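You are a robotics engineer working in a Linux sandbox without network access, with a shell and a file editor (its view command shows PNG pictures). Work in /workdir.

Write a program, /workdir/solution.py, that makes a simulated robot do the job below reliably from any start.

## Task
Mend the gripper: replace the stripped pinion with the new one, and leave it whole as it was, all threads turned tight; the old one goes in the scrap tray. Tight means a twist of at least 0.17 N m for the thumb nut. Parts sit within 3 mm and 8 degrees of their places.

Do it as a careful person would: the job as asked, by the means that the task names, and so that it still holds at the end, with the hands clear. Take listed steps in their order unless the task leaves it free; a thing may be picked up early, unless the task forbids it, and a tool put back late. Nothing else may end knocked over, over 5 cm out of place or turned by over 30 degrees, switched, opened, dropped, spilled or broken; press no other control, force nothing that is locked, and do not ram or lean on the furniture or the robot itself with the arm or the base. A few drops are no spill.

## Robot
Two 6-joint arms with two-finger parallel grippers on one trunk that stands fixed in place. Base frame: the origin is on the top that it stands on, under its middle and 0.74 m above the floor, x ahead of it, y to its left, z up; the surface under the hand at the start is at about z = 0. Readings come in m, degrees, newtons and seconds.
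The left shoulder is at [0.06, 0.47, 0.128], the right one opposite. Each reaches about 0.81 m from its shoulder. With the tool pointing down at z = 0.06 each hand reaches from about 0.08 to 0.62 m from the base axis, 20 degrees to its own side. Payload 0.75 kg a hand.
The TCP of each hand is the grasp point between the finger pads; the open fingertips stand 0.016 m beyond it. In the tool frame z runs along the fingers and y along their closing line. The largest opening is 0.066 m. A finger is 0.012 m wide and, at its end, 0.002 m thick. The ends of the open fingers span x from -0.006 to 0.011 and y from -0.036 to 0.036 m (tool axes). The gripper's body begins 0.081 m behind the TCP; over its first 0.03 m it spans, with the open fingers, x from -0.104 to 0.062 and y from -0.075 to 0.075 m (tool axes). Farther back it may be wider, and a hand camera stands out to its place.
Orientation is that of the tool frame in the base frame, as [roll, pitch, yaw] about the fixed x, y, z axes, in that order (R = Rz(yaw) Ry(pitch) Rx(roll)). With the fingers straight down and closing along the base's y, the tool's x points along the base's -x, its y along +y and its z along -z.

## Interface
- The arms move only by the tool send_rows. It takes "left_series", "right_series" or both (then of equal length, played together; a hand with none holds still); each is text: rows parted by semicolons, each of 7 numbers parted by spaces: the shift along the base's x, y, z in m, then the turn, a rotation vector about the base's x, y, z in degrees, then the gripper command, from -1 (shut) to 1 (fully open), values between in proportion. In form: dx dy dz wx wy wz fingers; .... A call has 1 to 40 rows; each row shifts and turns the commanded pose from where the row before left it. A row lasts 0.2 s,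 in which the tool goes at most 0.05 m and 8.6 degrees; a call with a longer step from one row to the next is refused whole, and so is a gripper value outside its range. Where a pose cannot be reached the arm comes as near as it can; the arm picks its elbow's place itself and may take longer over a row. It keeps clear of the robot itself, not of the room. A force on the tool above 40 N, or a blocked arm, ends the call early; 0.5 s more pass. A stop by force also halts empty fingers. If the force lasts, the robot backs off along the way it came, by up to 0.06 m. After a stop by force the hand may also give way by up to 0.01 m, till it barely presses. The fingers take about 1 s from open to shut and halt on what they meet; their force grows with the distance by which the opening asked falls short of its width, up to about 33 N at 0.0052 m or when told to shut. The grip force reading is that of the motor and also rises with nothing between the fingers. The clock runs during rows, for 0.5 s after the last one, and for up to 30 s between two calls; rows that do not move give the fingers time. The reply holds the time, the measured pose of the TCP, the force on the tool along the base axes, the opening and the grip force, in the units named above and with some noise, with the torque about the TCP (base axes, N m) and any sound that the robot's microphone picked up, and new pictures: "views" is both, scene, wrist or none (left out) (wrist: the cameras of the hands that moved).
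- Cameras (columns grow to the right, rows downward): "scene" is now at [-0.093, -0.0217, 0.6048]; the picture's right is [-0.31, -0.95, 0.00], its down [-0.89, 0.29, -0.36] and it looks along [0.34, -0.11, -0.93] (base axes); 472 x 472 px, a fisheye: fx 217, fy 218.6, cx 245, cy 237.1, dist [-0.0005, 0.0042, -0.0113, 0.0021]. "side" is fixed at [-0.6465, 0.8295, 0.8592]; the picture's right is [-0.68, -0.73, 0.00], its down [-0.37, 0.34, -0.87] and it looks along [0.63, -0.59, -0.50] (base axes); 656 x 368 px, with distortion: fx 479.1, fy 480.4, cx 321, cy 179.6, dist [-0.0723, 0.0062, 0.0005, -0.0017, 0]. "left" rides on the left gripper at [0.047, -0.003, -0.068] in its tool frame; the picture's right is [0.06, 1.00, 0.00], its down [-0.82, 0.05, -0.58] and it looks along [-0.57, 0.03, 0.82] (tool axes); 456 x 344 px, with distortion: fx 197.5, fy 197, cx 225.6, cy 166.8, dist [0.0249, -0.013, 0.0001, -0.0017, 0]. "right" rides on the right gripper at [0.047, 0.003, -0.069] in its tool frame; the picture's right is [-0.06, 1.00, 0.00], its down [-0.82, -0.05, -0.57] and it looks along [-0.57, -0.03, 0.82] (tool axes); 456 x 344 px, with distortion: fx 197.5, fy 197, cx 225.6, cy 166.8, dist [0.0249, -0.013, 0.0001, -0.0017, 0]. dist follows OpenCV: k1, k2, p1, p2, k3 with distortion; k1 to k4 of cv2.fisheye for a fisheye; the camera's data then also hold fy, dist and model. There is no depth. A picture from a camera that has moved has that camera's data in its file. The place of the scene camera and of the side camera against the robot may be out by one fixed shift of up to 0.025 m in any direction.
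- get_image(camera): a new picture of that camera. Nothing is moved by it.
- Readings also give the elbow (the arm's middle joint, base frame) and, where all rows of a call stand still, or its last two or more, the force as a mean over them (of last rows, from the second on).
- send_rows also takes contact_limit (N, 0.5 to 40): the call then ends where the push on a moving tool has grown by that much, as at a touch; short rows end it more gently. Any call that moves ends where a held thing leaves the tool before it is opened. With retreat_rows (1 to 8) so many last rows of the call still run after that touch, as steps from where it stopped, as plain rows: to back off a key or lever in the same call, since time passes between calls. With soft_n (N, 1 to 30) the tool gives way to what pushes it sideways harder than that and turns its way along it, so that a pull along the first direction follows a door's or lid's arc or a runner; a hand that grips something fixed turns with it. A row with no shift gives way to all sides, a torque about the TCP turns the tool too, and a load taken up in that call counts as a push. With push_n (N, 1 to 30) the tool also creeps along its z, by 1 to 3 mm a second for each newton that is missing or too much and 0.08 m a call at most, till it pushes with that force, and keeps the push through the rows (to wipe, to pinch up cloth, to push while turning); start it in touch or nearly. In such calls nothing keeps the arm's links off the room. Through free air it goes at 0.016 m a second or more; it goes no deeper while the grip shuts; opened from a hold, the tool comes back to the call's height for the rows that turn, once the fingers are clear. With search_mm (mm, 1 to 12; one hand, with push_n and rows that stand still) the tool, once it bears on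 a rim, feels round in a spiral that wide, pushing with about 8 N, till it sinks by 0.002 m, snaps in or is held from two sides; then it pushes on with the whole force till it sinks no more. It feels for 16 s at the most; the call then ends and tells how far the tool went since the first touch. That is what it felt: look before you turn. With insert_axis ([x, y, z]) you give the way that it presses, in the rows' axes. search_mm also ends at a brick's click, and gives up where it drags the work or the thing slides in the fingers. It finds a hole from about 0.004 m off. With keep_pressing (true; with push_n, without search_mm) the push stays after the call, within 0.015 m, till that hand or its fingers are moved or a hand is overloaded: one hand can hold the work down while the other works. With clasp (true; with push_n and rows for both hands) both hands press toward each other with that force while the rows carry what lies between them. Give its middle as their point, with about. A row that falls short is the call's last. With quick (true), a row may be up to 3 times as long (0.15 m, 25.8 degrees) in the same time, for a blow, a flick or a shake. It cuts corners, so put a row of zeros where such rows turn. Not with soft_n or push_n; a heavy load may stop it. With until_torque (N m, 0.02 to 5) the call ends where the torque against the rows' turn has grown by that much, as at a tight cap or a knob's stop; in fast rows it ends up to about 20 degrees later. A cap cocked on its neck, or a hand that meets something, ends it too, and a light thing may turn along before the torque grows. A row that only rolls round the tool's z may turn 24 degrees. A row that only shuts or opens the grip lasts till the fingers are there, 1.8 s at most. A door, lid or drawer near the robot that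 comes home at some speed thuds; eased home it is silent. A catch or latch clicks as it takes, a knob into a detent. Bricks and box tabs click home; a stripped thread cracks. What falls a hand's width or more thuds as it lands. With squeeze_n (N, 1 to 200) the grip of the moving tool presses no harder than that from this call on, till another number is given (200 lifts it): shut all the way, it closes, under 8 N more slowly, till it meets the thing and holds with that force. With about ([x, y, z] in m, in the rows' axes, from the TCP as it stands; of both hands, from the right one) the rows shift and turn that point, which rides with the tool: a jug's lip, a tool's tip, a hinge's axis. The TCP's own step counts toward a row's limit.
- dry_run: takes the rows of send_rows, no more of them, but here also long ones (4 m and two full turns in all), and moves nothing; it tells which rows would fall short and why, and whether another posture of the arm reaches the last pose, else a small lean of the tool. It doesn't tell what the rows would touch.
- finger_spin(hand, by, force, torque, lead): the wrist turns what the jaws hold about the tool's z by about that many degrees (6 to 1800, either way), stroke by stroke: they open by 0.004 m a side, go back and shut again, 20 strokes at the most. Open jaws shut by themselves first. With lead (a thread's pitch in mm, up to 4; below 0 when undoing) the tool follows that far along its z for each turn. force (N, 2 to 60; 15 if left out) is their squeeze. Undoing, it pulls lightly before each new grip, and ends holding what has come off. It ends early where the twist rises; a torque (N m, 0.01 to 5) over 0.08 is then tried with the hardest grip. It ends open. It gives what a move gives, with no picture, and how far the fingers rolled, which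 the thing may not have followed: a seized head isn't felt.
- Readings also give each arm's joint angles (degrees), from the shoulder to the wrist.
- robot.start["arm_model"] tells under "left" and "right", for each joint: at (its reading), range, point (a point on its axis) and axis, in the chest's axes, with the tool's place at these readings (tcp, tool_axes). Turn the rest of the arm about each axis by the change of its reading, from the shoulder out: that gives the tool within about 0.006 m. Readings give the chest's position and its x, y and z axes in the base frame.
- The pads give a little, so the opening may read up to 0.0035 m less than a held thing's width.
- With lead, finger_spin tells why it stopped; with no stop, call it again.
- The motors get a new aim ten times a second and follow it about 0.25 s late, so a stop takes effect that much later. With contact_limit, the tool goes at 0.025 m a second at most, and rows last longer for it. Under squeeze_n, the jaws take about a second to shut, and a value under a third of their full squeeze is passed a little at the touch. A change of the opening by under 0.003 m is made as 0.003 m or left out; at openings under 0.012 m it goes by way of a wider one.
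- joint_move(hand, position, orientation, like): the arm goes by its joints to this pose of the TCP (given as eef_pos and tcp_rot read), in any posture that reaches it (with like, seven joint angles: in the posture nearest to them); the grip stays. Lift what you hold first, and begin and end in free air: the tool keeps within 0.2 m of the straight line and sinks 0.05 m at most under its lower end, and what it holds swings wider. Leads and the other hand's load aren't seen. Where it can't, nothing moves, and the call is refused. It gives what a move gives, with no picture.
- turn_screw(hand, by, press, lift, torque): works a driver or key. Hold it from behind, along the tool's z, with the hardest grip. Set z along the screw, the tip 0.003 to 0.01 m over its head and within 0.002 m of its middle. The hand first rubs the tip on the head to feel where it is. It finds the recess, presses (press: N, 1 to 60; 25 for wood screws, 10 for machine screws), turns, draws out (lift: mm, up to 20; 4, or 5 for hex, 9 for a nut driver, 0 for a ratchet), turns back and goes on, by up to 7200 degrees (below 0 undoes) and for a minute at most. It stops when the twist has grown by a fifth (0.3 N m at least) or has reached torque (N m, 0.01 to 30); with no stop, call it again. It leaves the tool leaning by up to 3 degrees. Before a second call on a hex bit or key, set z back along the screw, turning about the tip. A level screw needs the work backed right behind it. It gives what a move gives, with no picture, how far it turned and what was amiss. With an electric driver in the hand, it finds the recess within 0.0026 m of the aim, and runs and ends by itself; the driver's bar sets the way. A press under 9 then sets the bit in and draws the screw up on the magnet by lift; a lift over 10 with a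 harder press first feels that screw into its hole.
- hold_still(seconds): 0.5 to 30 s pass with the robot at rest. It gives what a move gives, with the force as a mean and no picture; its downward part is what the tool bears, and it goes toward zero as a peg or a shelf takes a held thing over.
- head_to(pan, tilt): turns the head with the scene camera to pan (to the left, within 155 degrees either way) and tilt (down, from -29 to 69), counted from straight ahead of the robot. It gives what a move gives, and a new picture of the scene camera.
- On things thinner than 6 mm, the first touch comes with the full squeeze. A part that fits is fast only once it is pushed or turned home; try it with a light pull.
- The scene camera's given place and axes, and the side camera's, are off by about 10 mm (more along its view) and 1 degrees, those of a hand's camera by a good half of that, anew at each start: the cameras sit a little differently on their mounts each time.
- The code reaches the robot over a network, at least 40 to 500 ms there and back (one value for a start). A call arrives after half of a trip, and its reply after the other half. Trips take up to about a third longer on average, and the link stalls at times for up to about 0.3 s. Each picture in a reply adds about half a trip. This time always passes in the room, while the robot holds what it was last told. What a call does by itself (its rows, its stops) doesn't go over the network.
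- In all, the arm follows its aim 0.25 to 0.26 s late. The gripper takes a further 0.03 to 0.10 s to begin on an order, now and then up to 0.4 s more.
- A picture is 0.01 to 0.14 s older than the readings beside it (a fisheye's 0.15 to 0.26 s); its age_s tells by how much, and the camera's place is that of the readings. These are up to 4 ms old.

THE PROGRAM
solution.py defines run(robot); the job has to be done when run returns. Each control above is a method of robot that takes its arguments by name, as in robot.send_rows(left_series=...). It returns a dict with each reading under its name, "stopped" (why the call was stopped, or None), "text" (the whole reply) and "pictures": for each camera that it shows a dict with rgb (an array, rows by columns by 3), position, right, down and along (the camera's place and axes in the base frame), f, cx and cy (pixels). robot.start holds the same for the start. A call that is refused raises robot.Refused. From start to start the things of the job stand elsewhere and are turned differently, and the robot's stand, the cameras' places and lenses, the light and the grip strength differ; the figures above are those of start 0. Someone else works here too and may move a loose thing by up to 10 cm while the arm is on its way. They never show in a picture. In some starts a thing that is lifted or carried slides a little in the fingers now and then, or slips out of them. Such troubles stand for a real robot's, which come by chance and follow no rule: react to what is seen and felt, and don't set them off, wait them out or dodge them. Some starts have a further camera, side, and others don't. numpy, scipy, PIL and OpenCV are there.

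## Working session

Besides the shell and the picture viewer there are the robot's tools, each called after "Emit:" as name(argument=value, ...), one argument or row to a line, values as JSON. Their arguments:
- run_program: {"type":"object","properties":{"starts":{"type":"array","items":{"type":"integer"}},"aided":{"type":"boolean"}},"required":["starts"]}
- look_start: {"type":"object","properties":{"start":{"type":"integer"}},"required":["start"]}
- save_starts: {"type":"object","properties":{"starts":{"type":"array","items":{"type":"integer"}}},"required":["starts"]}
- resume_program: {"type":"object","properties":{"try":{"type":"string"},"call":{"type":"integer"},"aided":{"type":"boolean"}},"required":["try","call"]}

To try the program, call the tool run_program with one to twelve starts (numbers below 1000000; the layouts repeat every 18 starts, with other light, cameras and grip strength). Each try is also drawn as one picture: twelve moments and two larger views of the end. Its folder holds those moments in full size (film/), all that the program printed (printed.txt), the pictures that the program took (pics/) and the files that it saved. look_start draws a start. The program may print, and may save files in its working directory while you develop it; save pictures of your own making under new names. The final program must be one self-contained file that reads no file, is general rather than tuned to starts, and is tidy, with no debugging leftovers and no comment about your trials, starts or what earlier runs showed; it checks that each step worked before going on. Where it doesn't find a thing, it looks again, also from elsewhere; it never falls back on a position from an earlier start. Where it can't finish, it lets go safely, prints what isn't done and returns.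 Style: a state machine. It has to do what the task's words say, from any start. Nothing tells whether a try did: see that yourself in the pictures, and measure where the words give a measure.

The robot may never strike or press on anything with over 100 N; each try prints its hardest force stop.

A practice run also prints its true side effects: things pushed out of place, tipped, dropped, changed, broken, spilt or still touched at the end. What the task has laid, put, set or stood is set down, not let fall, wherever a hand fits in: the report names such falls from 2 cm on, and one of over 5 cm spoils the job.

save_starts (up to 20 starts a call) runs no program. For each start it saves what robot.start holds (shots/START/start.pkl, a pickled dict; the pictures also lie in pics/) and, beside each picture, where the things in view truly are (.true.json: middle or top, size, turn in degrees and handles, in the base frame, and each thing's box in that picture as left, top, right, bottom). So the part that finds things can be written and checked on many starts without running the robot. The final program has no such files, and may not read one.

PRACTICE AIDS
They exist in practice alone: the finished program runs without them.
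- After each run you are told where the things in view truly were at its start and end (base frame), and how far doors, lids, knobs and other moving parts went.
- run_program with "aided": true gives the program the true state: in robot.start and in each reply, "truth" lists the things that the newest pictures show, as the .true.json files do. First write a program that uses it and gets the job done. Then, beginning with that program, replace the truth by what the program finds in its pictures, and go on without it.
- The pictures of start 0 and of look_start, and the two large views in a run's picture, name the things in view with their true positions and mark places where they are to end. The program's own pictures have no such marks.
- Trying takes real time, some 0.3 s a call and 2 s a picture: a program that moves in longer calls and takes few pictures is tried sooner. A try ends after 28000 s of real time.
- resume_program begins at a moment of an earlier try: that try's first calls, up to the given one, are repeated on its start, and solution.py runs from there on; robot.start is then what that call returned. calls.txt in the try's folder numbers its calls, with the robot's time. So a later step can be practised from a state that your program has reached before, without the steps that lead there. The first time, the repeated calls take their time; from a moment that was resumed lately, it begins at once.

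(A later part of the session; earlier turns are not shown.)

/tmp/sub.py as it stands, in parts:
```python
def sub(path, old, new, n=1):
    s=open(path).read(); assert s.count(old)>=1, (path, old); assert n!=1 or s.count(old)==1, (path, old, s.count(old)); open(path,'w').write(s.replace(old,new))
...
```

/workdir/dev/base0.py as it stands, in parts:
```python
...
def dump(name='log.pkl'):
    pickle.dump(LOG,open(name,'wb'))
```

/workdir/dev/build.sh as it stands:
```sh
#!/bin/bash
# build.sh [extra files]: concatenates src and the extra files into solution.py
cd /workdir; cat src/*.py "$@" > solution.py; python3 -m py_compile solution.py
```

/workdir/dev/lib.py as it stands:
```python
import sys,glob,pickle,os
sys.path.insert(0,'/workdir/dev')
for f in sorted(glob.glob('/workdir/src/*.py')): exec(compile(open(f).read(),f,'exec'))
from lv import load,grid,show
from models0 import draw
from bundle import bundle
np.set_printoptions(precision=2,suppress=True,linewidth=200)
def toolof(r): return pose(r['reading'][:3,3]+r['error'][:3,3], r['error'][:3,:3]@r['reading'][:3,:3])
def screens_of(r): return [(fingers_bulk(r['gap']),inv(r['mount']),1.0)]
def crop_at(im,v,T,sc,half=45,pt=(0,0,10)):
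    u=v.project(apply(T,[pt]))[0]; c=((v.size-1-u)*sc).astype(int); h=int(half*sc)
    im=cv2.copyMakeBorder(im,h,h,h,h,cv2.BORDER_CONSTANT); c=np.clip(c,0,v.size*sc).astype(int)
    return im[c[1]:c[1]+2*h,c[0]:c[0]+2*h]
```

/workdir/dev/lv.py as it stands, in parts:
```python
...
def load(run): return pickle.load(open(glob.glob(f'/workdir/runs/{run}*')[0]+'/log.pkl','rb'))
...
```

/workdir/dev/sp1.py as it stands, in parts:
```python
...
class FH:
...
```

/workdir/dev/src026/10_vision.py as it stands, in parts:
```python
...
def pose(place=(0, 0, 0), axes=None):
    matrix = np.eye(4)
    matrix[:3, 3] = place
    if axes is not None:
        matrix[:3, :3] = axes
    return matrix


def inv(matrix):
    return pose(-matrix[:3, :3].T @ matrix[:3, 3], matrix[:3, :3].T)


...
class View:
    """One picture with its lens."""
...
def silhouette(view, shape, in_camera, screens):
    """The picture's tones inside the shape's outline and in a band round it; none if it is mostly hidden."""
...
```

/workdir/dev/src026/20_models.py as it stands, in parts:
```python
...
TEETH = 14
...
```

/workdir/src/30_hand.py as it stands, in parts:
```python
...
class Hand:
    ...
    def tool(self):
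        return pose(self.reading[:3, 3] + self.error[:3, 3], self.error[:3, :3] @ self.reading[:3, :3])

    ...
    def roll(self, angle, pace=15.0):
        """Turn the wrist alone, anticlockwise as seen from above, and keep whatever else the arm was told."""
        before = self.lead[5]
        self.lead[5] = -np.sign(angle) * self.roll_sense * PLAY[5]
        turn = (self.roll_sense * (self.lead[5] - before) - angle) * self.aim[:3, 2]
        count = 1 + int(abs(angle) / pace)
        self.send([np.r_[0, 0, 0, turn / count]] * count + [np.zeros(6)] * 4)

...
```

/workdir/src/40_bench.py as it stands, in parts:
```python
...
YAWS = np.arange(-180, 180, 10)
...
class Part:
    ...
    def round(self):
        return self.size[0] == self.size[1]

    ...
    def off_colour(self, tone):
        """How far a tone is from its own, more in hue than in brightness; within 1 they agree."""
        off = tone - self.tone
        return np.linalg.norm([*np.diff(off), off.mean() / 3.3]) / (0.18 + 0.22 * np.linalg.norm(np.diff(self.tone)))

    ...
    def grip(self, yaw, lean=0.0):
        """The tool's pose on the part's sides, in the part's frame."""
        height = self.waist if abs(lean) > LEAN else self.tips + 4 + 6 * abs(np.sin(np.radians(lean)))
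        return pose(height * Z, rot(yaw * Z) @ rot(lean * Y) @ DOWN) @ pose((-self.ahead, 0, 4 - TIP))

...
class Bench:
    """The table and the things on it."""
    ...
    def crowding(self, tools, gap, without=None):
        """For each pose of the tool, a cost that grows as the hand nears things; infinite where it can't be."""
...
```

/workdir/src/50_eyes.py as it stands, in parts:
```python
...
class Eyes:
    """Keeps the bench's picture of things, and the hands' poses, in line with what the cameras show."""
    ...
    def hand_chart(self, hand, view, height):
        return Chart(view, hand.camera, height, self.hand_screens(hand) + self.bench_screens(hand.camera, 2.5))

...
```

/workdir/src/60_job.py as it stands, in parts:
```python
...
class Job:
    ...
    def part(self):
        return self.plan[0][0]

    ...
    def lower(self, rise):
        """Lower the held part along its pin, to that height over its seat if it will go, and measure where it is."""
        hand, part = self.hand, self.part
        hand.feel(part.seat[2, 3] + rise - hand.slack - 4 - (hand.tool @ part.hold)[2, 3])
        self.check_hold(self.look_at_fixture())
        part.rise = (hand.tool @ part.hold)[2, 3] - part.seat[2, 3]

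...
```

```bash
cd /workdir; sed -n 290,560p src/60_job.py; cat dev/sub.py; cat dev/log.py; cat dev/sp1.py
```

```text
        self.search(part)
        in_seat = inv(self.bench.fixture @ part.seat) @ part.pose
        if np.hypot(*in_seat[:2, 3]) < 4 and tilt(in_seat) < 8 and part.pose[2, 3] < part.pin_top - 4:
            part.where, part.rise = "seat", max(in_seat[2, 3], 0)
            return self.take_off
        hand, grip = self.choose_grip(part, self.hands[:1] if self.goal == "tray" else self.hands)
        self.travel(hand, shifted(part.pose @ grip, 90 * Z))
        for rise, back in ((90, 0), (25, 20), (0, 18), (0, 0)):
            if rise < 90:
                hand.open_to(part.opening)
                hand.move(shifted(part.pose @ grip @ pose(-back * Z), rise * Z), 8 if rise else 5)
            was, seen_so = part.pose, inv(hand.camera) @ part.pose
            view = self.look()
            part.pose = hand.camera @ seen_so
            if not self.eyes.see_again(hand, view, part, 24 if rise == 90 else 12) or distance(was, part.pose) > 25:
                raise Trouble(f"the {part.name} isn't where it was")
        hand.settle(part.pose @ grip, 0.9)
        self.shut_on(part)
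        return self.lift

    def lift(self):
        hand, part = self.hand, self.part
        on_pin = part.pin_top - apply(hand.tool, part.hold[:3, 3])[2] if part.where == "seat" else 0
        part.where = "hand"
        if not hand.pull(max(on_pin, 0) + 10):
            raise Trouble(f"the {part.name} is stuck")
        hand.move(shifted(hand.tool, 20 * Z), 6)
        return self.carry

    def carry(self):
        """Go on with the held part; one that lies badly in the fingers is put down, to be taken anew."""
        seen = self.check_hold(self.look())
        if self.goal == "tray":
            return self.scrap
        return self.fit if self.goal == "seat" and seen and tilt(self.part.hold, -Z) < 9 else self.park

    def holding(self):
        return self.part.where == "hand" and self.hand.grip < 0 and self.hand.gap > self.part.width - 4.5

    def check_hold(self, view):
        """Tells whether the picture shows how the part lies in the fingers."""
        if not self.holding():
            raise Trouble(f"the {self.part.name} has slipped out")
        return self.eyes.see_hold(self.hand, view, self.part)

    # ------------------------------------------------------------ states: putting a part down

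    def upright(self, part, place, yaws):
        """The held part's pose at this place: as upright as the hand can lean, and turned as suits the hand best."""
        fingers = part.hold[2, :3]
        rest = rot(max(tilt(part.hold, -Z) - LEAN, 0) * unit(np.cross(fingers, -Z)))
        poses = [part.resting(place, rot(yaw * Z) @ rest) for yaw in yaws]
        index, _ = self.best(self.hand, [where @ inv(part.hold) for where in poses], 0, part.opening, part)
        return None if index is None else poses[index]

    def free_spot(self, part):
        """A pose on the bare table, near the fixture, with room for the part and the hand."""
        self.eyes.overview()
        room = self.eyes.scene_chart().free_room()
        for other in self.bench.parts:
            if other.where == "loose":
                room = np.minimum(room, np.linalg.norm(CELLS - other.middle[:2], axis=2) - other.size[0] / 2)
        from_shoulder = np.linalg.norm(CELLS - self.hand.shoulder[:2], axis=2)
        wanted = 0.33 * part.size[0] + 46
        cost = (np.linalg.norm(CELLS - self.bench.fixture[:2, 3], axis=2) + 16 * np.maximum(wanted - room, 0)
                + 3 * np.maximum(abs(from_shoulder - 350) - 100, 0) + 6 * np.maximum(110 - CELLS[..., 0], 0))
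        cost[room < wanted - 17] = np.inf
        for _ in range(40):
            place = CELLS[np.unravel_index(cost.argmin(), cost.shape)]
            where = self.upright(part, (*place, 0), YAWS[::3]) if np.isfinite(cost.min()) else None
            if where is not None and self.bench.crowding([where @ inv(part.hold)], part.opening, part)[0] < 6:
                return where
            cost[np.linalg.norm(CELLS - place, axis=2) < 25] = np.inf
        raise Trouble(f"there is no room for the {part.name}")

    def set_down(self, where):
        """Lower the held part till it rests on something, let go of it, and see how it lies."""
        hand, part = self.hand, self.part
        self.travel(hand, shifted(where @ inv(part.hold), 45 * Z))
        self.check_hold(self.look())
        hand.move(shifted(where @ inv(part.hold), 14 * Z), 6)
        if hand.feel(-42, 2):
            raise Trouble(f"nothing takes the weight of the {part.name}")
        if (hand.tool @ part.hold)[2, 3] > where[2, 3] + 18:
            raise Trouble(f"something is in the way of the {part.name}")
        part.pose, part.where = hand.tool @ part.hold, "loose"
        self.let_go(25)
        if tilt(where) > 3 or not self.eyes.see_again(hand, self.look(), part):
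            part.where = "lost"
            self.search(part)

    def let_go(self, rise):
        self.hand.ease()
        self.hand.open_to(self.part.opening - 2)
        self.hand.move(shifted(self.hand.tool, rise * Z), 5)

    def park(self):
        self.hand.move(at_height(self.hand.tool, TRANSIT), 12)
        self.set_down(self.free_spot(self.part))
        self.setbacks += 1
        return self.step_done if self.goal == "loose" else self.choose

    def scrap(self):
        hand, part, bench = self.hand, self.part, self.bench
        hand.move(at_height(hand.tool, TRANSIT), 12)
        if not self.eyes.look_round(self.eyes.find_tray):
            self.rest(hand)
            if not self.eyes.look_round(self.eyes.find_tray):
                raise Trouble("the scrap tray isn't seen")
        where = self.upright(part, apply(bench.tray, TRAY_FLOOR * Z), YAWS)
        if where is None:
            raise Trouble("the hand can't get into the scrap tray")
        over, aimed_at = shifted(where @ inv(part.hold), 90 * Z), bench.tray
        self.travel(hand, over)
        if not self.eyes.find_tray(hand, self.look()) or distance(aimed_at, bench.tray) > 30:
            raise Trouble("the scrap tray isn't where it was")
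        self.set_down(shifted(where, (bench.tray - aimed_at)[:3, 3]))
        self.travel(hand, over)
        if not self.eyes.find_tray(hand, self.look()):
            raise Trouble("the scrap tray isn't seen")
        if (abs(apply(inv(bench.tray), part.middle)) > (*(np.array(TRAY_SIZE) / 2 - 12), 28)).any():
            raise Trouble(f"the {part.name} isn't in the scrap tray")
        part.where = "tray"
        return self.step_done

    def fit(self):
        """Put the held part on its pin and lower it as far as it goes."""
        hand, part, fixture = self.hand, self.part, self.bench.fixture
        rest = THREAD if part in self.bench.nuts else 0.0
        seat = self.upright(part, apply(fixture, part.seat[:3, 3]),
                            heading(fixture) + np.arange(part.spins) * 360 / part.spins)
        if seat is None:
            return self.park
        self.travel(hand, at_height(seat @ inv(part.hold), TRANSIT - 15))
        for offset in ((0, 0, 0), (0, 0, 0), *circle(0, 0, 0, 1.4, 5)):
            over = shifted(at_height(seat, part.pin_top + 4), offset)
            for above in (11, 0, None):
                if not self.check_hold(self.look_at_fixture()) or tilt(part.hold, -Z) > 12:
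                    return self.park
                if above is not None:
                    hand.move(shifted(over, above * Z) @ inv(part.hold), 5)
            hand.settle(over @ inv(part.hold), 0.5, part.hold[:3, 3])
            self.lower(rest)
            for angle in (6, -12, 19, -26) if part.spins == TEETH else ():
                if 1.8 < part.rise < 12:
                    hand.roll(angle, 5)
                    self.lower(rest)
            if part.rise < rest + 1.8:
                part.where = "seat"
                return self.screw if rest else self.release
            if not hand.pull(part.pin_top + 8 - seat[2, 3] - part.rise):
                raise Trouble(f"the {part.name} is stuck")
        return self.park

    def lower(self, rise):
        """Lower the held part along its pin, to that height over its seat if it will go, and measure where it is."""
        hand, part = self.hand, self.part
        hand.feel(part.seat[2, 3] + rise - hand.slack - 4 - (hand.tool @ part.hold)[2, 3])
        self.check_hold(self.look_at_fixture())
        part.rise = (hand.tool @ part.hold)[2, 3] - part.seat[2, 3]

    def release(self):
        hand, part = self.hand, self.part
        self.let_go(22)
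        if not self.eyes.see_on_pin(hand, self.look_at_fixture(), part) or part.rise > 1.5:
            raise Trouble(f"the {part.name} isn't in its seat")
        part.rise = 0.0
        hand.move(at_height(hand.tool, TRANSIT), 10)
        return self.step_done

    def screw(self):
        """Run a nut down by half turns till it meets the plate; one that binds on the way is taken off again."""
        hand, nut = self.hand, self.part
        frictions, binds = [], 0
        for _ in range(30):
            self.regrip_nut(nut, self.stroke_middle() + 90)
            if nut.rise > THREAD - 1.4:
                hand.feel(-1.5)
            step, width = 15 if nut.rise < 1.3 else 36, hand.gap
            for _ in range(180 // step):
                hand.roll(-step)
                frictions.append(hand.twist())
                self.friction = min(np.median(frictions), 0.1)
                if hand.twist() > self.friction + 0.09 or hand.gap < width - 0.8:
                    binds += 1
                    if nut.rise < 1.3:
                        return self.tighten
                    break
            if binds > 3:
                break
        self.setbacks += 1
        return self.unscrew if self.setbacks <= PATIENCE else self.give_up

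    def tighten(self):
        """Turn the nut on by small steps and feel the twist after each; where the fingers slip, take it anew."""
        hand, nut, spare = self.hand, self.part, 0.15
        for _ in range(9):
            self.regrip_nut(nut, self.stroke_middle() + 45)
            width, twists = hand.gap, [0.0]
            while len(twists) < 20 and hand.gap > width - 1.4:
                hand.roll(-3 if twists[-1] > 0.06 else -6)
                twists.append(hand.twist() - self.friction)
                if min(twists[-2:]) >= TIGHT + spare:
                    return self.release
            if max(twists) > TIGHT:
                spare = max(spare - 0.05, 0.05)
        raise Trouble(f"the {nut.name} doesn't get tight")

    # ------------------------------------------------------------ states: setbacks and the end

    def back_off(self):
        """Rise clear of things; a part that is stuck on its pin is left there."""
        hand, part = self.hand, self.part
        hand.ease()
        if self.holding():
            on_pin = distance(hand.tool @ part.hold, self.bench.fixture @ part.seat) < 5
            if hand.tool[2, 3] < TRANSIT - 30 and not hand.pull(24) and on_pin:
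                part.where, part.rise = "seat", (hand.tool @ part.hold)[2, 3] - part.seat[2, 3]
                hand.ease()
        elif part.where == "hand":
            part.where, part.pose = "lost", hand.tool @ part.hold
        if not self.holding() and hand.gap < part.width + 5:
            hand.open_to(part.opening - 2)
        if hand.tool[2, 3] < TRANSIT - 10:
            hand.move(at_height(hand.tool, TRANSIT), 6)
        hand.sync()

    def recover(self):
        """Get clear, and take up the step again from where the part has got to."""
        if self.hand is not None:
            self.back_off()
        if not self.surveyed:
            return self.survey
        return self.carry if self.holding() else self.locate

    def locate(self):
        """Look whether the part is on its pin; if not, it counts as lost."""
        part = self.part
        if part.where == "loose":
            part.where = "lost"
        if part.where == "seat" or (part.pose is not None and distance(part.pose, self.bench.fixture) < 90):
            self.travel(self.hands[0], self.bench.fixture @ pose((part.seat[0, 3], 0, TRANSIT - 25), DOWN))
            self.hand.open_to(66)
            if self.eyes.see_on_pin(self.hand, self.look_at_fixture(), part, anywhere=True):
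                part.where = "seat"
                if self.goal == "seat" and part.rise < 1.5 and part not in self.bench.nuts:
                    part.rise = 0.0
                    return self.step_done
            else:
                part.where, part.pose = "lost", self.bench.fixture @ part.seat
        return self.choose

    def give_up(self):
        """Put down what is held, and get the hands clear."""
        if self.hand is not None:
            self.back_off()
            if self.holding():
                self.set_down(self.free_spot(self.part))
        return self.finish

    def finish(self):
        if self.hand is not None:
            self.rest(self.hand)


def run(robot):
    Job(robot).run()
def sub(path, old, new, n=1):
    s=open(path).read(); assert s.count(old)>=1, (path, old); assert n!=1 or s.count(old)==1, (path, old, s.count(old)); open(path,'w').write(s.replace(old,new))
V,M,C,H,B,E,J=['/workdir/src/'+x for x in ('10_vision.py','20_models.py','25_map.py','30_hand.py','40_bench.py','50_eyes.py','60_job.py')]


# ---- dev logging
import pickle, time, traceback, functools
np.set_printoptions(precision=2, suppress=True, linewidth=200)
LOG = []
LOGF = open('log.txt', 'w')
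NCALL = [0]
def note(*a):
    print(*a, file=LOGF, flush=True)
def _look2(self):
    reply = self.robot.get_image(camera=self.side)
    v = View(reply["pictures"][self.side])
    B = JOB[0].bench if JOB else None
    v.rec = dict(picture=reply["pictures"][self.side], side=self.side, reading=self.reading.copy(), error=self.error.copy(), mount=self.mount.copy(), gap=self.gap, truth=reply.get('truth'), t=self.reply['t'], fits=[], n=len(LOG), tag=STATE[0],
                 bench=None if B is None else dict(fixture=B.fixture, leaflet=B.leaflet, tray=B.tray, parts=[(p.where, p.pose, p.rise, p.hold) for p in B.parts]))
    LOG.append(v.rec)
    note('  look', len(LOG)-1, self.side, 't', self.reply['t'])
    if reply.get('truth'):
        note('    truth', [(t['name'][:9], [round(1000*c) for c in t['centre']], t.get('yaw'), t.get('tilt')) for t in reply['truth'] if 'centre' in t and t['name'].split()[-1] in ('nut', 'pinion', 'plate', 'bush', 'spacer')])
    return v
Hand.look = _look2
_take = Hand.take
def _take2(self, reply):
    _take(self, reply)
    s = self.side
    note('    t %.1f' % reply['t'], s[0], 'p', self.tool[:3, 3].round(1), 'r', turn_of(self.tool[:3, :3] @ DOWN.T).round(1), 'gap %.1f' % self.gap, 'gf', reply[s + '_grip_force'], 'F', reply[s + '_wrist_force'], 'tw %.2f' % self.twist(), 'q5', reply[s + '_joint angles'][6], (reply['stopped'] or '')[:150])
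    extra = [l for l in reply['text'].split('\n') if not l.startswith(('t:', 'left_', 'right_', 'chest', 'head pan')) and 'joints allow' not in l and l.strip() and not l.startswith('stopped')]
    if extra: note('      TEXT', ' | '.join(extra))
Hand.take = _take2
def dump():
    pickle.dump(LOG, open('log.pkl', 'wb'))
JOB, STATE = [], ['']
_fit_shape = fit_shape
FITS = []
def fit_shape(view, shape, *a, **k):
    f = _fit_shape(view, shape, *a, **k); FITS.append(f); return f
def _wrap_eye(name):
    f = getattr(Eyes, name)
    def g(self, hand, view, *a, **k):
        FITS.clear(); t0 = time.process_time()
        r = f(self, hand, view, *a, **k)
        part = a[0] if a and isinstance(a[0], Part) else None
        sup = [(round(x.support, 2), x.count) for x in sorted(FITS, key=lambda x: -x.support)[:3]]
        if name == 'track': info = ('err', hand.error[:3, 3], turn_of(hand.error)); T = self.bench.fixture
        elif name == 'see_hold': info = ('hold', part.hold[:3, 3], turn_of(part.hold @ pose(axes=DOWN))); T = hand.tool @ part.hold
        elif name == 'see_on_pin': info = ('rise %.2f' % part.rise,); T = self.bench.fixture @ part.on_pin
        else: info = ('at', part.pose[:3, 3], 'tilt %.1f yaw %.1f' % (tilt(part.pose), heading(part.pose))) if part.pose is not None else (); T = part.pose
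        note('   ', name, part.name if part else '', r, str(sup).replace('np.float64', ''), len(FITS), *info, '%.1fs' % (time.process_time() - t0))
        if T is not None: view.rec['fits'].append((name, part.name if part else 'fixture', r, inv(hand.camera) @ T))
        view.rec['tool'] = hand.tool
        return r
    setattr(Eyes, name, g)
for _n in ('track', 'see_again', 'spot', 'see_on_pin', 'see_hold'): _wrap_eye(_n)
_overview = Eyes.overview
def _overview2(self, pan=0):
    pic = self.robot.head_to(pan=pan, tilt=69)["pictures"]["scene"]; self.scene = View(pic)
    LOG.append(dict(picture=pic, n=len(LOG), side='scene', tag=STATE[0], shift=self.scene_shift, fits=[])); note('  look', len(LOG)-1, 'scene')
Eyes.overview = _overview2
def _snapshot(job):
    B = job.bench
    return dict(t=max(h.reply['t'] for h in job.hands), state=STATE[0], hands=[dict(error=h.error, lead=h.lead.copy(), bias=h.bias.copy(), grip=h.grip, aim=h.aim, mount=h.mount) for h in job.hands],
                hand=None if job.hand is None else job.hands.index(job.hand), plan=[(B.parts.index(p), g) for p, g in job.plan], fixture=B.fixture, leaflet=B.leaflet, tray=B.tray, shift=job.eyes.scene_shift,
                parts=[{k: v for k, v in vars(p).items() if k in ('where', 'pose', 'rise', 'hold')} for p in B.parts], extra={k: v for k, v in vars(job).items() if k in ('friction', 'surveyed')}, calls=NCALL[0])
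SNAPS = []
def _wrap_state(name):
    f = getattr(Job, name)
    @functools.wraps(f)
    def g(self):
        STATE[0] = name; SNAPS.append(_snapshot(self))
        note('STATE', len(SNAPS)-1, name, self.plan[0][0].name if self.plan else '', self.plan[0][1] if self.plan else '', 't', SNAPS[-1]['t'], 'calls', NCALL[0])
        try: return f(self)
        except Exception as e:
            note('TROUBLE', name, repr(e)); raise
    setattr(Job, name, g)
for _n in 'survey register take_off unscrew pick_up lift park scrap fit release screw tighten finish recover give_up locate carry'.split():
    if hasattr(Job, _n): _wrap_state(_n)
class _Counting:
    def __init__(s, robot): s._r = robot
    def __getattr__(s, k):
        v = getattr(s._r, k)
        if k in ('start', 'Refused'): return v
        def g(**kw): NCALL[0] += 1; return v(**kw)
        return g
RESUME = None
def run(robot):
    t0 = time.time()
    try:
        job = Job(_Counting(robot)); JOB.append(job)
        if RESUME:
            s = pickle.load(open(f'/workdir/runs/{RESUME[0]}/snaps.pkl', 'rb'))[RESUME[1]]; B = job.bench
            for h, d in zip(job.hands, s['hands']): vars(h).update(d)
            for p, d in zip(B.parts, s['parts']): vars(p).update(d)
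            job.hand = None if s['hand'] is None else job.hands[s['hand']]; job.plan = [(B.parts[i], g) for i, g in s['plan']]
            B.fixture, B.leaflet, B.tray, job.eyes.scene_shift = s['fixture'], s['leaflet'], s['tray'], s['shift']; vars(job).update(s['extra'])
            NCALL[0] += s['calls']; job.eyes.overview()
            job.survey = getattr(job, RESUME[2] if len(RESUME) > 2 else s['state'])
        job.run()
        print('left', len(job.plan), 'looks', len(LOG), 'calls', NCALL[0], 'real %.0f' % (time.time() - t0), 'cpu %.0f' % time.process_time())
    except Exception:
        note(traceback.format_exc()); print(traceback.format_exc()[-700:])
    finally:
        dump(); pickle.dump(SNAPS, open('snaps.pkl', 'wb'))
"""replay spot on logged looks: python sp1.py run:look:partIndex"""
exec(open('/workdir/dev/mc.py').read().split("if __name__")[0])
class FH:
    def __init__(s,r): s.mount=r['mount']; s.gap=r['gap']; s.tool=r.get('tool',toolof(r)); s.camera=s.tool@s.mount
    def screens(s): return [(fingers_bulk(s.gap), inv(s.mount), 1.0)]
def setup(run,n):
    r=pickle.load(open(f'/workdir/runs/{run}/log.pkl','rb'))[n]; B=Bench(); b=r['bench']
    B.fixture,B.leaflet,B.tray=b['fixture'],b['leaflet'],b['tray']
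    for p,(w,po,ri,ho) in zip(B.parts,b['parts']): p.where,p.pose,p.rise,p.hold=w,po,ri,ho
    return r,B,Eyes(None,B),FH(r),View(r['picture'])
if __name__=='__main__':
  for a in sys.argv[1:]:
    run,n,i=a.split(':'); r,B,eyes,hand,view=setup(run,int(n)); part=B.parts[int(i)]; part.where='lost'
    print(a,[(t['name'],[round(1000*c) for c in t['centre']]) for t in r['truth'] if 'centre' in t and t['name'][-3:]==part.name[-3:]])
    screens = eyes.hand_screens(hand) + eyes.bench_screens(hand.camera, 1.5); grey=eyes.hand_chart(hand, view, 0).grey
    for (place,direction),angle in itertools.product(eyes.patches(hand,view,part,None),{*part.rests, 28, *[152] * (180 in part.rests)}):
        fit,found=eyes.best_match(hand,view,part,eyes.ways_to_lie(part,place,direction,angle),place[2],screens)
        inner,band=silhouette(view,part.shape,fit.pose,screens)
        if min(len(inner),len(band))<30: continue
        tone,around=np.median(inner,axis=0),np.median(band,axis=0)
        print(np.array(place).round(),angle,'tilt %.0f sup %.2f score %.0f ev %.0f lik %.2f'%(tilt(found),fit.support,fit.score,eyes.evidence(view,part,fit,screens,grey),part.likelihood(found,place[2])),'tone',tone-grey,tone-around,'off %.2f %.2f'%(part.off_colour(tone-grey),part.off_colour(tone-around)))
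```

```bash
cd /workdir; mkdir -p dev/src028; cp src/*.py dev/src028/; ls dev; ls runs | tail -30; cat dev/mc.py | head -40; cat dev/fs.py; cat dev/parks.py
```

```text
b1.py
base0.py
build.sh
bundle.py
c1.py
c2.py
c3.py
c4.py
cands0.pkl
cands1.pkl
drops.py
ds.py
exp1.py
exp2.py
exp3.py
exp4.py
exp5.py
exp6.py
exp7.py
exp8.py
fits.py
fr.py
fs.py
ft.py
ho.py
kin0.py
lay.py
lg.sh
lib.py
log.py
lv.py
mc.py
models0.py
mont.py
mounts.pkl
ov.py
p1.py
p2.py
p3.py
parks.py
seg.sh
sol017.py
sp1.py
src017
src020
src021
src025
src026
src028
sub.py
sup.py
t1.py
t10.py
t11.py
t12.py
t2.py
t3.py
t3.sh
t4.py
t5.py
t6.py
t7.py
t8.py
t9.py
track.py
tw.py
v1.py
v2.py
vis.py
025_start307
025_start308
025_start309
025_start310
025_start311
026_start312
026_start313
026_start314
026_start315
026_start316
026_start317
026_start318
026_start319
026_start320
026_start321
026_start322
026_start323
027_start0
028_start318
028_start400
028_start401
028_start402
028_start403
028_start404
028_start405
028_start406
028_start407
028_start410
028_start411
028_start412
"""which landed parts can be gripped"""
exec(open('/workdir/dev/lib.py').read())
class R:
    Refused=ValueError
    def __init__(s,n): s.start=pickle.load(open(f'/workdir/shots/{n}/start.pkl','rb'))
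    def get_image(s,camera): return s.start
def job_of(run,k):
    job=Job(R(0)); s=pickle.load(open(f'/workdir/runs/{run}/snaps.pkl','rb'))[k]; B=job.bench
    for p,d in zip(B.parts,s['parts']): vars(p).update(d)
    B.fixture,B.leaflet,B.tray=s['fixture'],s['leaflet'],s['tray']; job.hand=job.hands[0]
    job.plan=[(B.parts[i],g) for i,g in s['plan']]
    return job,s
if __name__=='__main__':
    for run,pat in (('025_start300',33),('025_start303',17),('025_start307',10),('025_start308',19),('025_start304',19)):
        S=pickle.load(open(f'/workdir/runs/{run}/snaps.pkl','rb'))
        k=next(i for i in range(pat,len(S)) if S[i]['state']=='recover' and S[i-1]['state']=='pick_up'); job,s=job_of(run,k); part=job.part
        print(run,k,part.name,part.where,apply(inv(job.bench.fixture),part.middle),tilt(part.pose),(inv(job.bench.fixture)@part.pose)[:3,2])
        import time; t0=time.time()
        try:
            hand,grip=job.choose_grip(part,job.hands[:1] if job.goal=='tray' else job.hands); tool=part.pose@grip
            print('   ',hand.side,'width',part.width,'tool',apply(inv(job.bench.fixture),tool[:3,3]),turn_of(tool[:3,:3]@DOWN.T),'tilt %.0f'%tilt(tool,-Z),'crowd',job.bench.crowding([tool],part.opening,part),'%.1fs'%(time.time()-t0))
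        except Trouble as e: print('   ',e,'%.1fs'%(time.time()-t0))
exec(open('/workdir/dev/fr.py').read().split("if __name__=='__main__':\n  ims")[0])
import time
for run in sys.argv[1:]:
    out=[];moved={}
    for k,rec in cases(run):
        job,s=job_of(run,k); job.hand=job.hands[s['hand']]
        def ov(pan=0): job.eyes.scene=View(rec['picture'])
        job.eyes.overview=ov; job.eyes.scene_shift=s['shift']; job.part.width=job.part.neck
        t0=time.time()
        try: w=job.free_spot(job.part); r=job.eyes.scene_chart().free_room()[tuple(((w[:2,3]-(-100,-560))/2.5).astype(int))]; out.append(f"{job.hand.side[0]} {job.part.name[-5:]} {w[:2,3].round()} {heading(w):.0f} r{r:.0f} {time.time()-t0:.0f}s")
        except Trouble as e: out.append(str(e))
    print(run[-12:],' | '.join(out),flush=True)
import pickle,sys,glob,numpy as np
for run in sorted(sum((glob.glob(f'/workdir/runs/{r}_*') for r in sys.argv[1:]),[])):
    try: S=pickle.load(open(run+'/snaps.pkl','rb'))
    except Exception: continue
    out=[]
    for a,b in zip(S,S[1:]):
        if a['state']=='park':
            i=a['plan'][0][0]; p=b['parts'][i]
            if p['where']=='loose': out.append(('RL'[a['hand']]+'nnPbow'[i],tuple(int(v) for v in p['pose'][:2,3])))
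    print(run[-12:],'fix',S[-1]['fixture'][:2,3].round() if S[-1]['fixture'] is not None else None,' '.join(f'{a}{b}' for a,b in out))
```

```bash
cd /workdir; cat > /tmp/e1.py <<'EOF'
exec(open('/workdir/dev/sub.py').read())
sub(J, """            for angle in (6, -12, 19, -26) if part.spins == TEETH else ():
                if 1.8 < part.rise < 12:
                    hand.roll(angle, 5)
                    self.lower(rest)
""", """            for angle in (6, -12, 19, -26) if part.round else ():       # to mesh, or to work it down the pin
                if rest + 1.8 < part.rise < part.pin_top - seat[2, 3] - 1.5:
                    hand.roll(angle, 5)
                    self.lower(rest)
""")
EOF
cat dev/lib.py | head -30; cat dev/ft.py; python3 dev/ft.py 028 | head -40
```

```text
import sys,glob,pickle,os
sys.path.insert(0,'/workdir/dev')
for f in sorted(glob.glob('/workdir/src/*.py')): exec(compile(open(f).read(),f,'exec'))
from lv import load,grid,show
from models0 import draw
from bundle import bundle
np.set_printoptions(precision=2,suppress=True,linewidth=200)
def toolof(r): return pose(r['reading'][:3,3]+r['error'][:3,3], r['error'][:3,:3]@r['reading'][:3,:3])
def screens_of(r): return [(fingers_bulk(r['gap']),inv(r['mount']),1.0)]
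def crop_at(im,v,T,sc,half=45,pt=(0,0,10)):
    u=v.project(apply(T,[pt]))[0]; c=((v.size-1-u)*sc).astype(int); h=int(half*sc)
    im=cv2.copyMakeBorder(im,h,h,h,h,cv2.BORDER_CONSTANT); c=np.clip(c,0,v.size*sc).astype(int)
    return im[c[1]:c[1]+2*h,c[0]:c[0]+2*h]
import re,glob,sys,pickle,numpy as np
for run in sorted(sum((glob.glob(f'/workdir/runs/{r}_*') for r in sys.argv[1:]),[])):
    try: S=pickle.load(open(run+'/snaps.pkl','rb'))
    except Exception: continue
    out=[];cur=None
    for l in open(run+'/log.txt'):
        if l.startswith('STATE'):
            w=l.split(); t=float(w[-3])
            if cur: out.append(f"{cur['h']}:{t-cur['t']:.0f}s F{cur['F']:.0f} ->{w[2]}"); cur=None
            if w[2]=='fit' and w[3]=='new': cur=dict(t=t,F=0,h='?')
        m=re.match(r'\s+t [\d.]+ (\w) p .* F \[(.*?)\]',l)
        if m and cur: cur['h']=m.group(1); cur['F']=max(cur['F'],np.linalg.norm(eval(m.group(2))))
    f=S[-1]['fixture']
    if f is not None: print(run[-12:],f[:2,3].round(),out)
028_start318 [145.  26.] ['l:71s F21 ->release']
028_start400 [131.  39.] ['l:59s F19 ->release']
028_start401 [141.  27.] ['r:57s F23 ->release']
028_start402 [195.  30.] ['r:53s F22 ->release']
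028_start403 [141.  28.] ['l:72s F18 ->release']
028_start404 [137.  31.] ['l:65s F19 ->release']
028_start405 [144.  27.] ['l:56s F21 ->release']
028_start406 [140. -72.] ['l:281s F37 ->park', 'l:64s F34 ->release']
028_start407 [134.  35.] ['l:52s F19 ->release']
028_start410 [141. -75.] ['l:234s F35 ->park', 'l:55s F33 ->release']
028_start411 [131. -69.] ['l:74s F33 ->release']
028_start412 [202. -31.] ['l:74s F19 ->release']
```

```bash
cd /workdir; cat > dev/tones.py <<'EOF'
"""tones of a part in successful looks"""
exec(open('/workdir/dev/sp1.py').read().split("if __name__=='__main__':\n  for a")[0])
import glob
out=[]
for run in sorted(sum((glob.glob(f'/workdir/runs/{r}_*') for r in sys.argv[2:]),[])):
    try: L=pickle.load(open(run+'/log.pkl','rb'))
    except Exception: continue
    row=[]
    for r in L:
        for name,pn,ok,T in r['fits']:
            if name in('see_again','spot') and ok and sys.argv[1] in pn and r.get('bench'):
                b=r['bench']; B=Bench(); B.fixture,B.leaflet,B.tray=b['fixture'],b['leaflet'],b['tray']
                for p,(w,po,ri,ho) in zip(B.parts,b['parts']): p.where,p.pose,p.rise,p.hold=w,po,ri,ho
                part=next(p for p in B.parts if p.name==pn); hand=FH(r); view=View(r['picture']); eyes=Eyes(None,B)
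                if hand.tool[2,3]<60: continue
                screens=hand.screens()
                inner,band=silhouette(view,part.shape,T,screens)
                if min(len(inner),len(band))<30: continue
                grey=eyes.hand_chart(hand,view,0).grey
                tone,around=np.median(inner,axis=0),np.median(band,axis=0)
                out.append((run[-12:],r['n'],hand.tool[2,3],*(tone-grey),*(tone-around),part.off_colour(tone-grey),part.off_colour(tone-around)))
pickle.dump(out,open('/tmp/tones.pkl','wb'))
a=np.array([o[2:] for o in out]); print(len(a))
print('mean tone-grey pct',np.percentile(a[:,1:4].mean(axis=1),[0,1,5,25,50,75,95,99,100]))
print('mean tone-around pct',np.percentile(a[:,4:7].mean(axis=1),[0,1,5,25,50,75,95,99,100]))
print('hue',np.percentile(np.diff(a[:,1:4]),[1,50,99],axis=0))
print('min off',np.percentile(a[:,7:].min(axis=1),[50,75,95,99,100]))
for o in sorted(out,key=lambda o:-min(o[-2:]))[:12]: print(o[:2],np.array(o[2:]).round(2))
EOF
time python3 dev/tones.py nut 028 026
```

```text
282
mean tone-grey pct [-1.75 -1.72 -1.37 -1.21 -1.08 -0.84 -0.51 -0.44 -0.3 ]
mean tone-around pct [-1.18 -1.1  -0.99 -0.84 -0.72 -0.55 -0.3  -0.06  0.06]
hue [[-0.27 -0.12]
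 [-0.    0.  ]
 [ 0.12  0.12]]
min off [0.29 0.55 0.95 1.44 2.74]
('026_start316', 62) [179.41  -0.09  -0.53  -0.66   0.34  -0.03  -0.12   2.74   2.77]
('028_start405', 142) [181.36  -0.11  -0.38  -0.42   0.14   0.01  -0.04   1.92   1.94]
('026_start312', 67) [180.61  -0.22  -0.58  -0.79  -0.25  -0.25  -0.43   2.49   1.61]
('026_start316', 100) [201.52  -1.45  -1.25  -1.08  -0.5   -0.78  -1.05   1.4    2.25]
('026_start312', 40) [184.19  -1.05  -0.94  -0.71  -0.4   -0.3   -0.11   1.3    1.66]
('026_start316', 88) [179.32  -0.25  -0.56  -0.59  -0.28  -0.3   -0.31   1.94   1.24]
('026_start312', 154) [181.61  -1.25  -1.05  -1.01  -0.3   -0.38  -0.83   1.12   2.71]
('026_start319', 133) [106.91  -0.39  -0.41  -0.39  -0.37  -0.38  -0.37   1.07   1.1 ]
('026_start312', 73) [199.43  -0.51  -0.45  -0.4   -0.3   -0.24  -0.19   1.03   1.36]
('026_start312', 105) [158.11  -0.77  -0.75  -0.91  -0.77  -0.39  -0.29   1.02   2.31]
('026_start312', 70) [177.05  -0.43  -0.44  -0.44  -0.01  -0.05  -0.09   1.     1.67]
('028_start412', 136) [181.05  -0.43  -0.45  -0.44  -0.33  -0.35  -0.35   1.     1.15]
real	0m25.055s
user	0m41.720s
sys	0m1.597s
```

```bash
cd /workdir; cat >> /tmp/e1.py <<'EOF'
sub(B, "DARK, (-1.05, -1.05, -1.03), 50,", "DARK, (-0.9, -0.9, -0.88), 50,")
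sub(J, """            if where is not None and self.bench.crowding([where @ inv(part.hold)], part.opening, part)[0] < 6:
                return where
""", """            if where is not None:
                now, later = [where @ inv(part.hold)], [pose((*place, 0)) @ part.grip(yaw) for yaw in YAWS[::3]]
                if all(self.bench.crowding(tools, part.opening, part).min() < 6 for tools in (now, later)):
                    return where
""")
EOF
python3 /tmp/e1.py; export OPENBLAS_NUM_THREADS=1; python3 dev/sp1.py 028_start405:142:1; time python3 dev/fs.py 028_start407 028_start405 028_start410 2>&1 | tail; python3 dev/parks.py 028 | egrep '407|405|410'
```

```text
028_start405:142:1 [('thumb nut', [125, -164, 10]), ('thumb nut', [176, 30, 124])]
[ 129. -168.    0.] 0 tilt 6 sup 0.96 score 181 ev 177 lik 0.92 tone [-0.36 -0.38 -0.36] [-0.33 -0.34 -0.33] off 0.87 0.93
[ 129. -168.    0.] 180 tilt 172 sup 0.59 score 129 ev 125 lik 0.70 tone [-0.36 -0.38 -0.36] [-0.32 -0.33 -0.32] off 0.87 0.93
[ 129. -168.    0.] 152 tilt 170 sup 0.60 score 133 ev 130 lik 0.65 tone [-0.36 -0.38 -0.36] [-0.33 -0.34 -0.33] off 0.87 0.92
[ 129. -168.    0.] 57 tilt 56 sup 0.70 score 112 ev 108 lik 0.92 tone [-0.36 -0.38 -0.36] [-0.34 -0.35 -0.34] off 0.87 0.91
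[ 129. -168.    0.] 90 tilt 96 sup 0.38 score 57 ev 51 lik 0.91 tone [-0.36 -0.37 -0.35] [-0.32 -0.32 -0.32] off 0.88 0.94
[ 129. -168.    0.] 28 tilt 5 sup 0.95 score 178 ev 174 lik 0.93 tone [-0.36 -0.38 -0.36] [-0.33 -0.33 -0.33] off 0.87 0.93
[ 172. -173.    0.] 0 tilt 2 sup 0.16 score -12 ev 0 lik 0.99 tone [-0.13 -0.2  -0.22] [-0.09 -0.05 -0.04] off 1.25 1.39
[ 172. -173.    0.] 180 tilt 156 sup 0.30 score 25 ev 0 lik 0.45 tone [ 0.02 -0.34 -0.4 ] [0.01 0.04 0.04] off 2.27 1.53
[ 172. -173.    0.] 152 tilt 123 sup 0.45 score 53 ev 0 lik 0.30 tone [-0.19 -0.31 -0.38] [-0.16 -0.11 -0.12] off 1.27 1.29
[ 172. -173.    0.] 57 tilt 52 sup 0.42 score 68 ev 0 lik 0.91 tone [-0.1  -0.29 -0.33] [-0.06  0.08  0.1 ] off 1.53 1.73
[ 172. -173.    0.] 90 tilt 85 sup 0.36 score 44 ev 0 lik 0.94 tone [ 0.12 -0.36 -0.42] [0.14 0.07 0.05] off 2.86 1.67
[ 172. -173.    0.] 28 tilt 56 sup 0.36 score 45 ev 0 lik 0.99 tone [-0.17 -0.24 -0.31] [-0.13 -0.08 -0.11] off 1.24 1.33
[112. -54.   0.] 0 tilt 2 sup 0.14 score -20 ev 0 lik 0.99 tone [-0.55 -0.57 -0.59] [-0.24 -0.24 -0.26] off 0.59 1.09
[112. -54.   0.] 180 tilt 178 sup 0.17 score -9 ev 0 lik 0.99 tone [-0.39 -0.41 -0.44] [-0.07 -0.07 -0.09] off 0.84 1.36
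[112. -54.   0.] 152 tilt 123 sup 0.75 score 69 ev 11 lik 0.30 tone [-0.64 -0.66 -0.69] [-0.15 -0.14 -0.14] off 0.48 1.23
[112. -54.   0.] 57 tilt 63 sup 0.54 score 62 ev 23 lik 0.93 tone [-0.71 -0.73 -0.76] [-0.12 -0.13 -0.13] off 0.38 1.27
[112. -54.   0.] 90 tilt 103 sup 0.31 score 26 ev 11 lik 0.74 tone [-0.68 -0.7  -0.73] [-0.21 -0.2  -0.2 ] off 0.42 1.14
[112. -54.   0.] 28 tilt 17 sup 0.19 score -0 ev 0 lik 0.63 tone [-0.67 -0.69 -0.72] [-0.12 -0.12 -0.12] off 0.42 1.27
[141. -53.   0.] 0 tilt 2 sup 0.16 score -13 ev 0 lik 0.99 tone [-0.58 -0.61 -0.63] [-0.23 -0.24 -0.24] off 0.54 1.09
[141. -53.   0.] 180 tilt 175 sup 0.15 score -14 ev 0 lik 0.95 tone [-0.6  -0.62 -0.64] [-0.26 -0.27 -0.28] off 0.52 1.04
[141. -53.   0.] 152 tilt 125 sup 0.62 score 58 ev 12 lik 0.29 tone [-0.65 -0.68 -0.71] [-0.18 -0.18 -0.19] off 0.46 1.17
[141. -53.   0.] 57 tilt 62 sup 0.50 score 52 ev 16 lik 0.95 tone [-0.68 -0.71 -0.73] [-0.14 -0.15 -0.15] off 0.41 1.24
[141. -53.   0.] 90 tilt 92 sup 0.19 score -2 ev 0 lik 0.99 tone [-0.67 -0.7  -0.72] [-0.23 -0.24 -0.24] off 0.43 1.08
[141. -53.   0.] 28 tilt 57 sup 0.69 score 75 ev 0 lik 0.98 tone [-0.53 -0.55 -0.57] [-0.07 -0.06 -0.06] off 0.60 1.37
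[122. -44.  76.] 0 tilt 43 sup 0.33 score 13 ev 0 lik 0.87 tone [-0.31 -0.28 -0.25] [-0.06 -0.03 -0.02] off 1.02 1.41
[122. -44.  76.] 180 tilt 178 sup 0.12 score -24 ev 0 lik 1.00 tone [-0.36 -0.34 -0.31] [-0.08 -0.06 -0.05] off 0.92 1.38
[122. -44.  76.] 152 tilt 152 sup 0.23 score 7 ev 1 lik 0.67 tone [-0.35 -0.34 -0.32] [-0.1  -0.07 -0.06] off 0.91 1.36
[122. -44.  76.] 57 tilt 57 sup 0.30 score 18 ev 0 lik 0.99 tone [-0.3  -0.27 -0.24] [-0.02  0.01  0.03] off 1.04 1.49
[122. -44.  76.] 90 tilt 78 sup 0.30 score 26 ev 7 lik 0.92 tone [-0.34 -0.32 -0.28] [-0.1  -0.05 -0.05] off 0.97 1.39
[122. -44.  76.] 28 tilt 33 sup 0.29 score 16 ev 0 lik 0.72 tone [-0.31 -0.28 -0.24] [-0.08 -0.03 -0.02] off 1.03 1.43
[144. -45.  76.] 152 tilt 131 sup 0.81 score 72 ev 0 lik 0.48 tone [-0.13 -0.34 -0.34] [0.23 0.08 0.08] off 1.52 1.88
[132. -44.  76.] 90 tilt 94 sup 0.39 score 45 ev 24 lik 0.99 tone [-0.47 -0.49 -0.51] [-0.13 -0.15 -0.18] off 0.69 1.25
028_start407 r b nut [ 185. -115.] -120 r55 0s | r b nut [ 185. -190.] 60 r55 0s | r plate [ 260. -275.] 0 r78 0s | r bush [ 258. -155.] -30 r50 0s | l inion [ 22. 152.] 150 r56 0s | l inion [ 28. 160.] 60 r57 0s
028_start405 r b nut [ 122. -148.] 120 r56 0s | r b nut [ 105. -218.] 90 r55 0s | r plate [ 275. -340.] 0 r79 0s | r bush [ 362. -178.] -30 r53 0s | l inion [118. 192.] 90 r57 0s
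028_start410 r b nut [ 222. -255.] 0 r55 0s | r b nut [ 288. -318.] 60 r55 0s | r plate [ 305. -420.] 0 r80 0s | r bush [ 168. -235.] 0 r46 0s | l inion [112.  80.] -60 r51 0s
028_start405 fix [144.  27.] Rn(123, -145) Rn(105, -214) RP(274, -339) Rb(363, -175) Lw(116, 189)
028_start406 fix [140. -72.] Rn(317, -278) Rn(67, -215) RP(325, -407) Rb(309, -508) Lw(192, 268)
028_start407 fix [134.  35.] Rn(184, -113) Rn(186, -190) RP(261, -273) Rb(259, -154) Lw(111, 187) Lw(28, 158)
028_start410 fix [141. -75.] Rn(222, -253) Rn(286, -314) RP(304, -418) Rb(167, -230) Lw(113, 81)
real	0m6.055s
user	0m5.566s
sys	0m0.457s
```

```bash
cd /workdir; cat > /tmp/e2.py <<'EOF'
exec(open('/workdir/dev/sub.py').read())
sub(J, "for angle in (6, -12, 19, -26) if part.round else ():       # to mesh, or to work it down the pin", "for angle in (6, -6, -6, 6, 13, -13) if part.round else ():     # to work it down the pin, and to mesh")
EOF
python3 /tmp/e2.py; dev/build.sh dev/log.py
```

```text
(no output)
```

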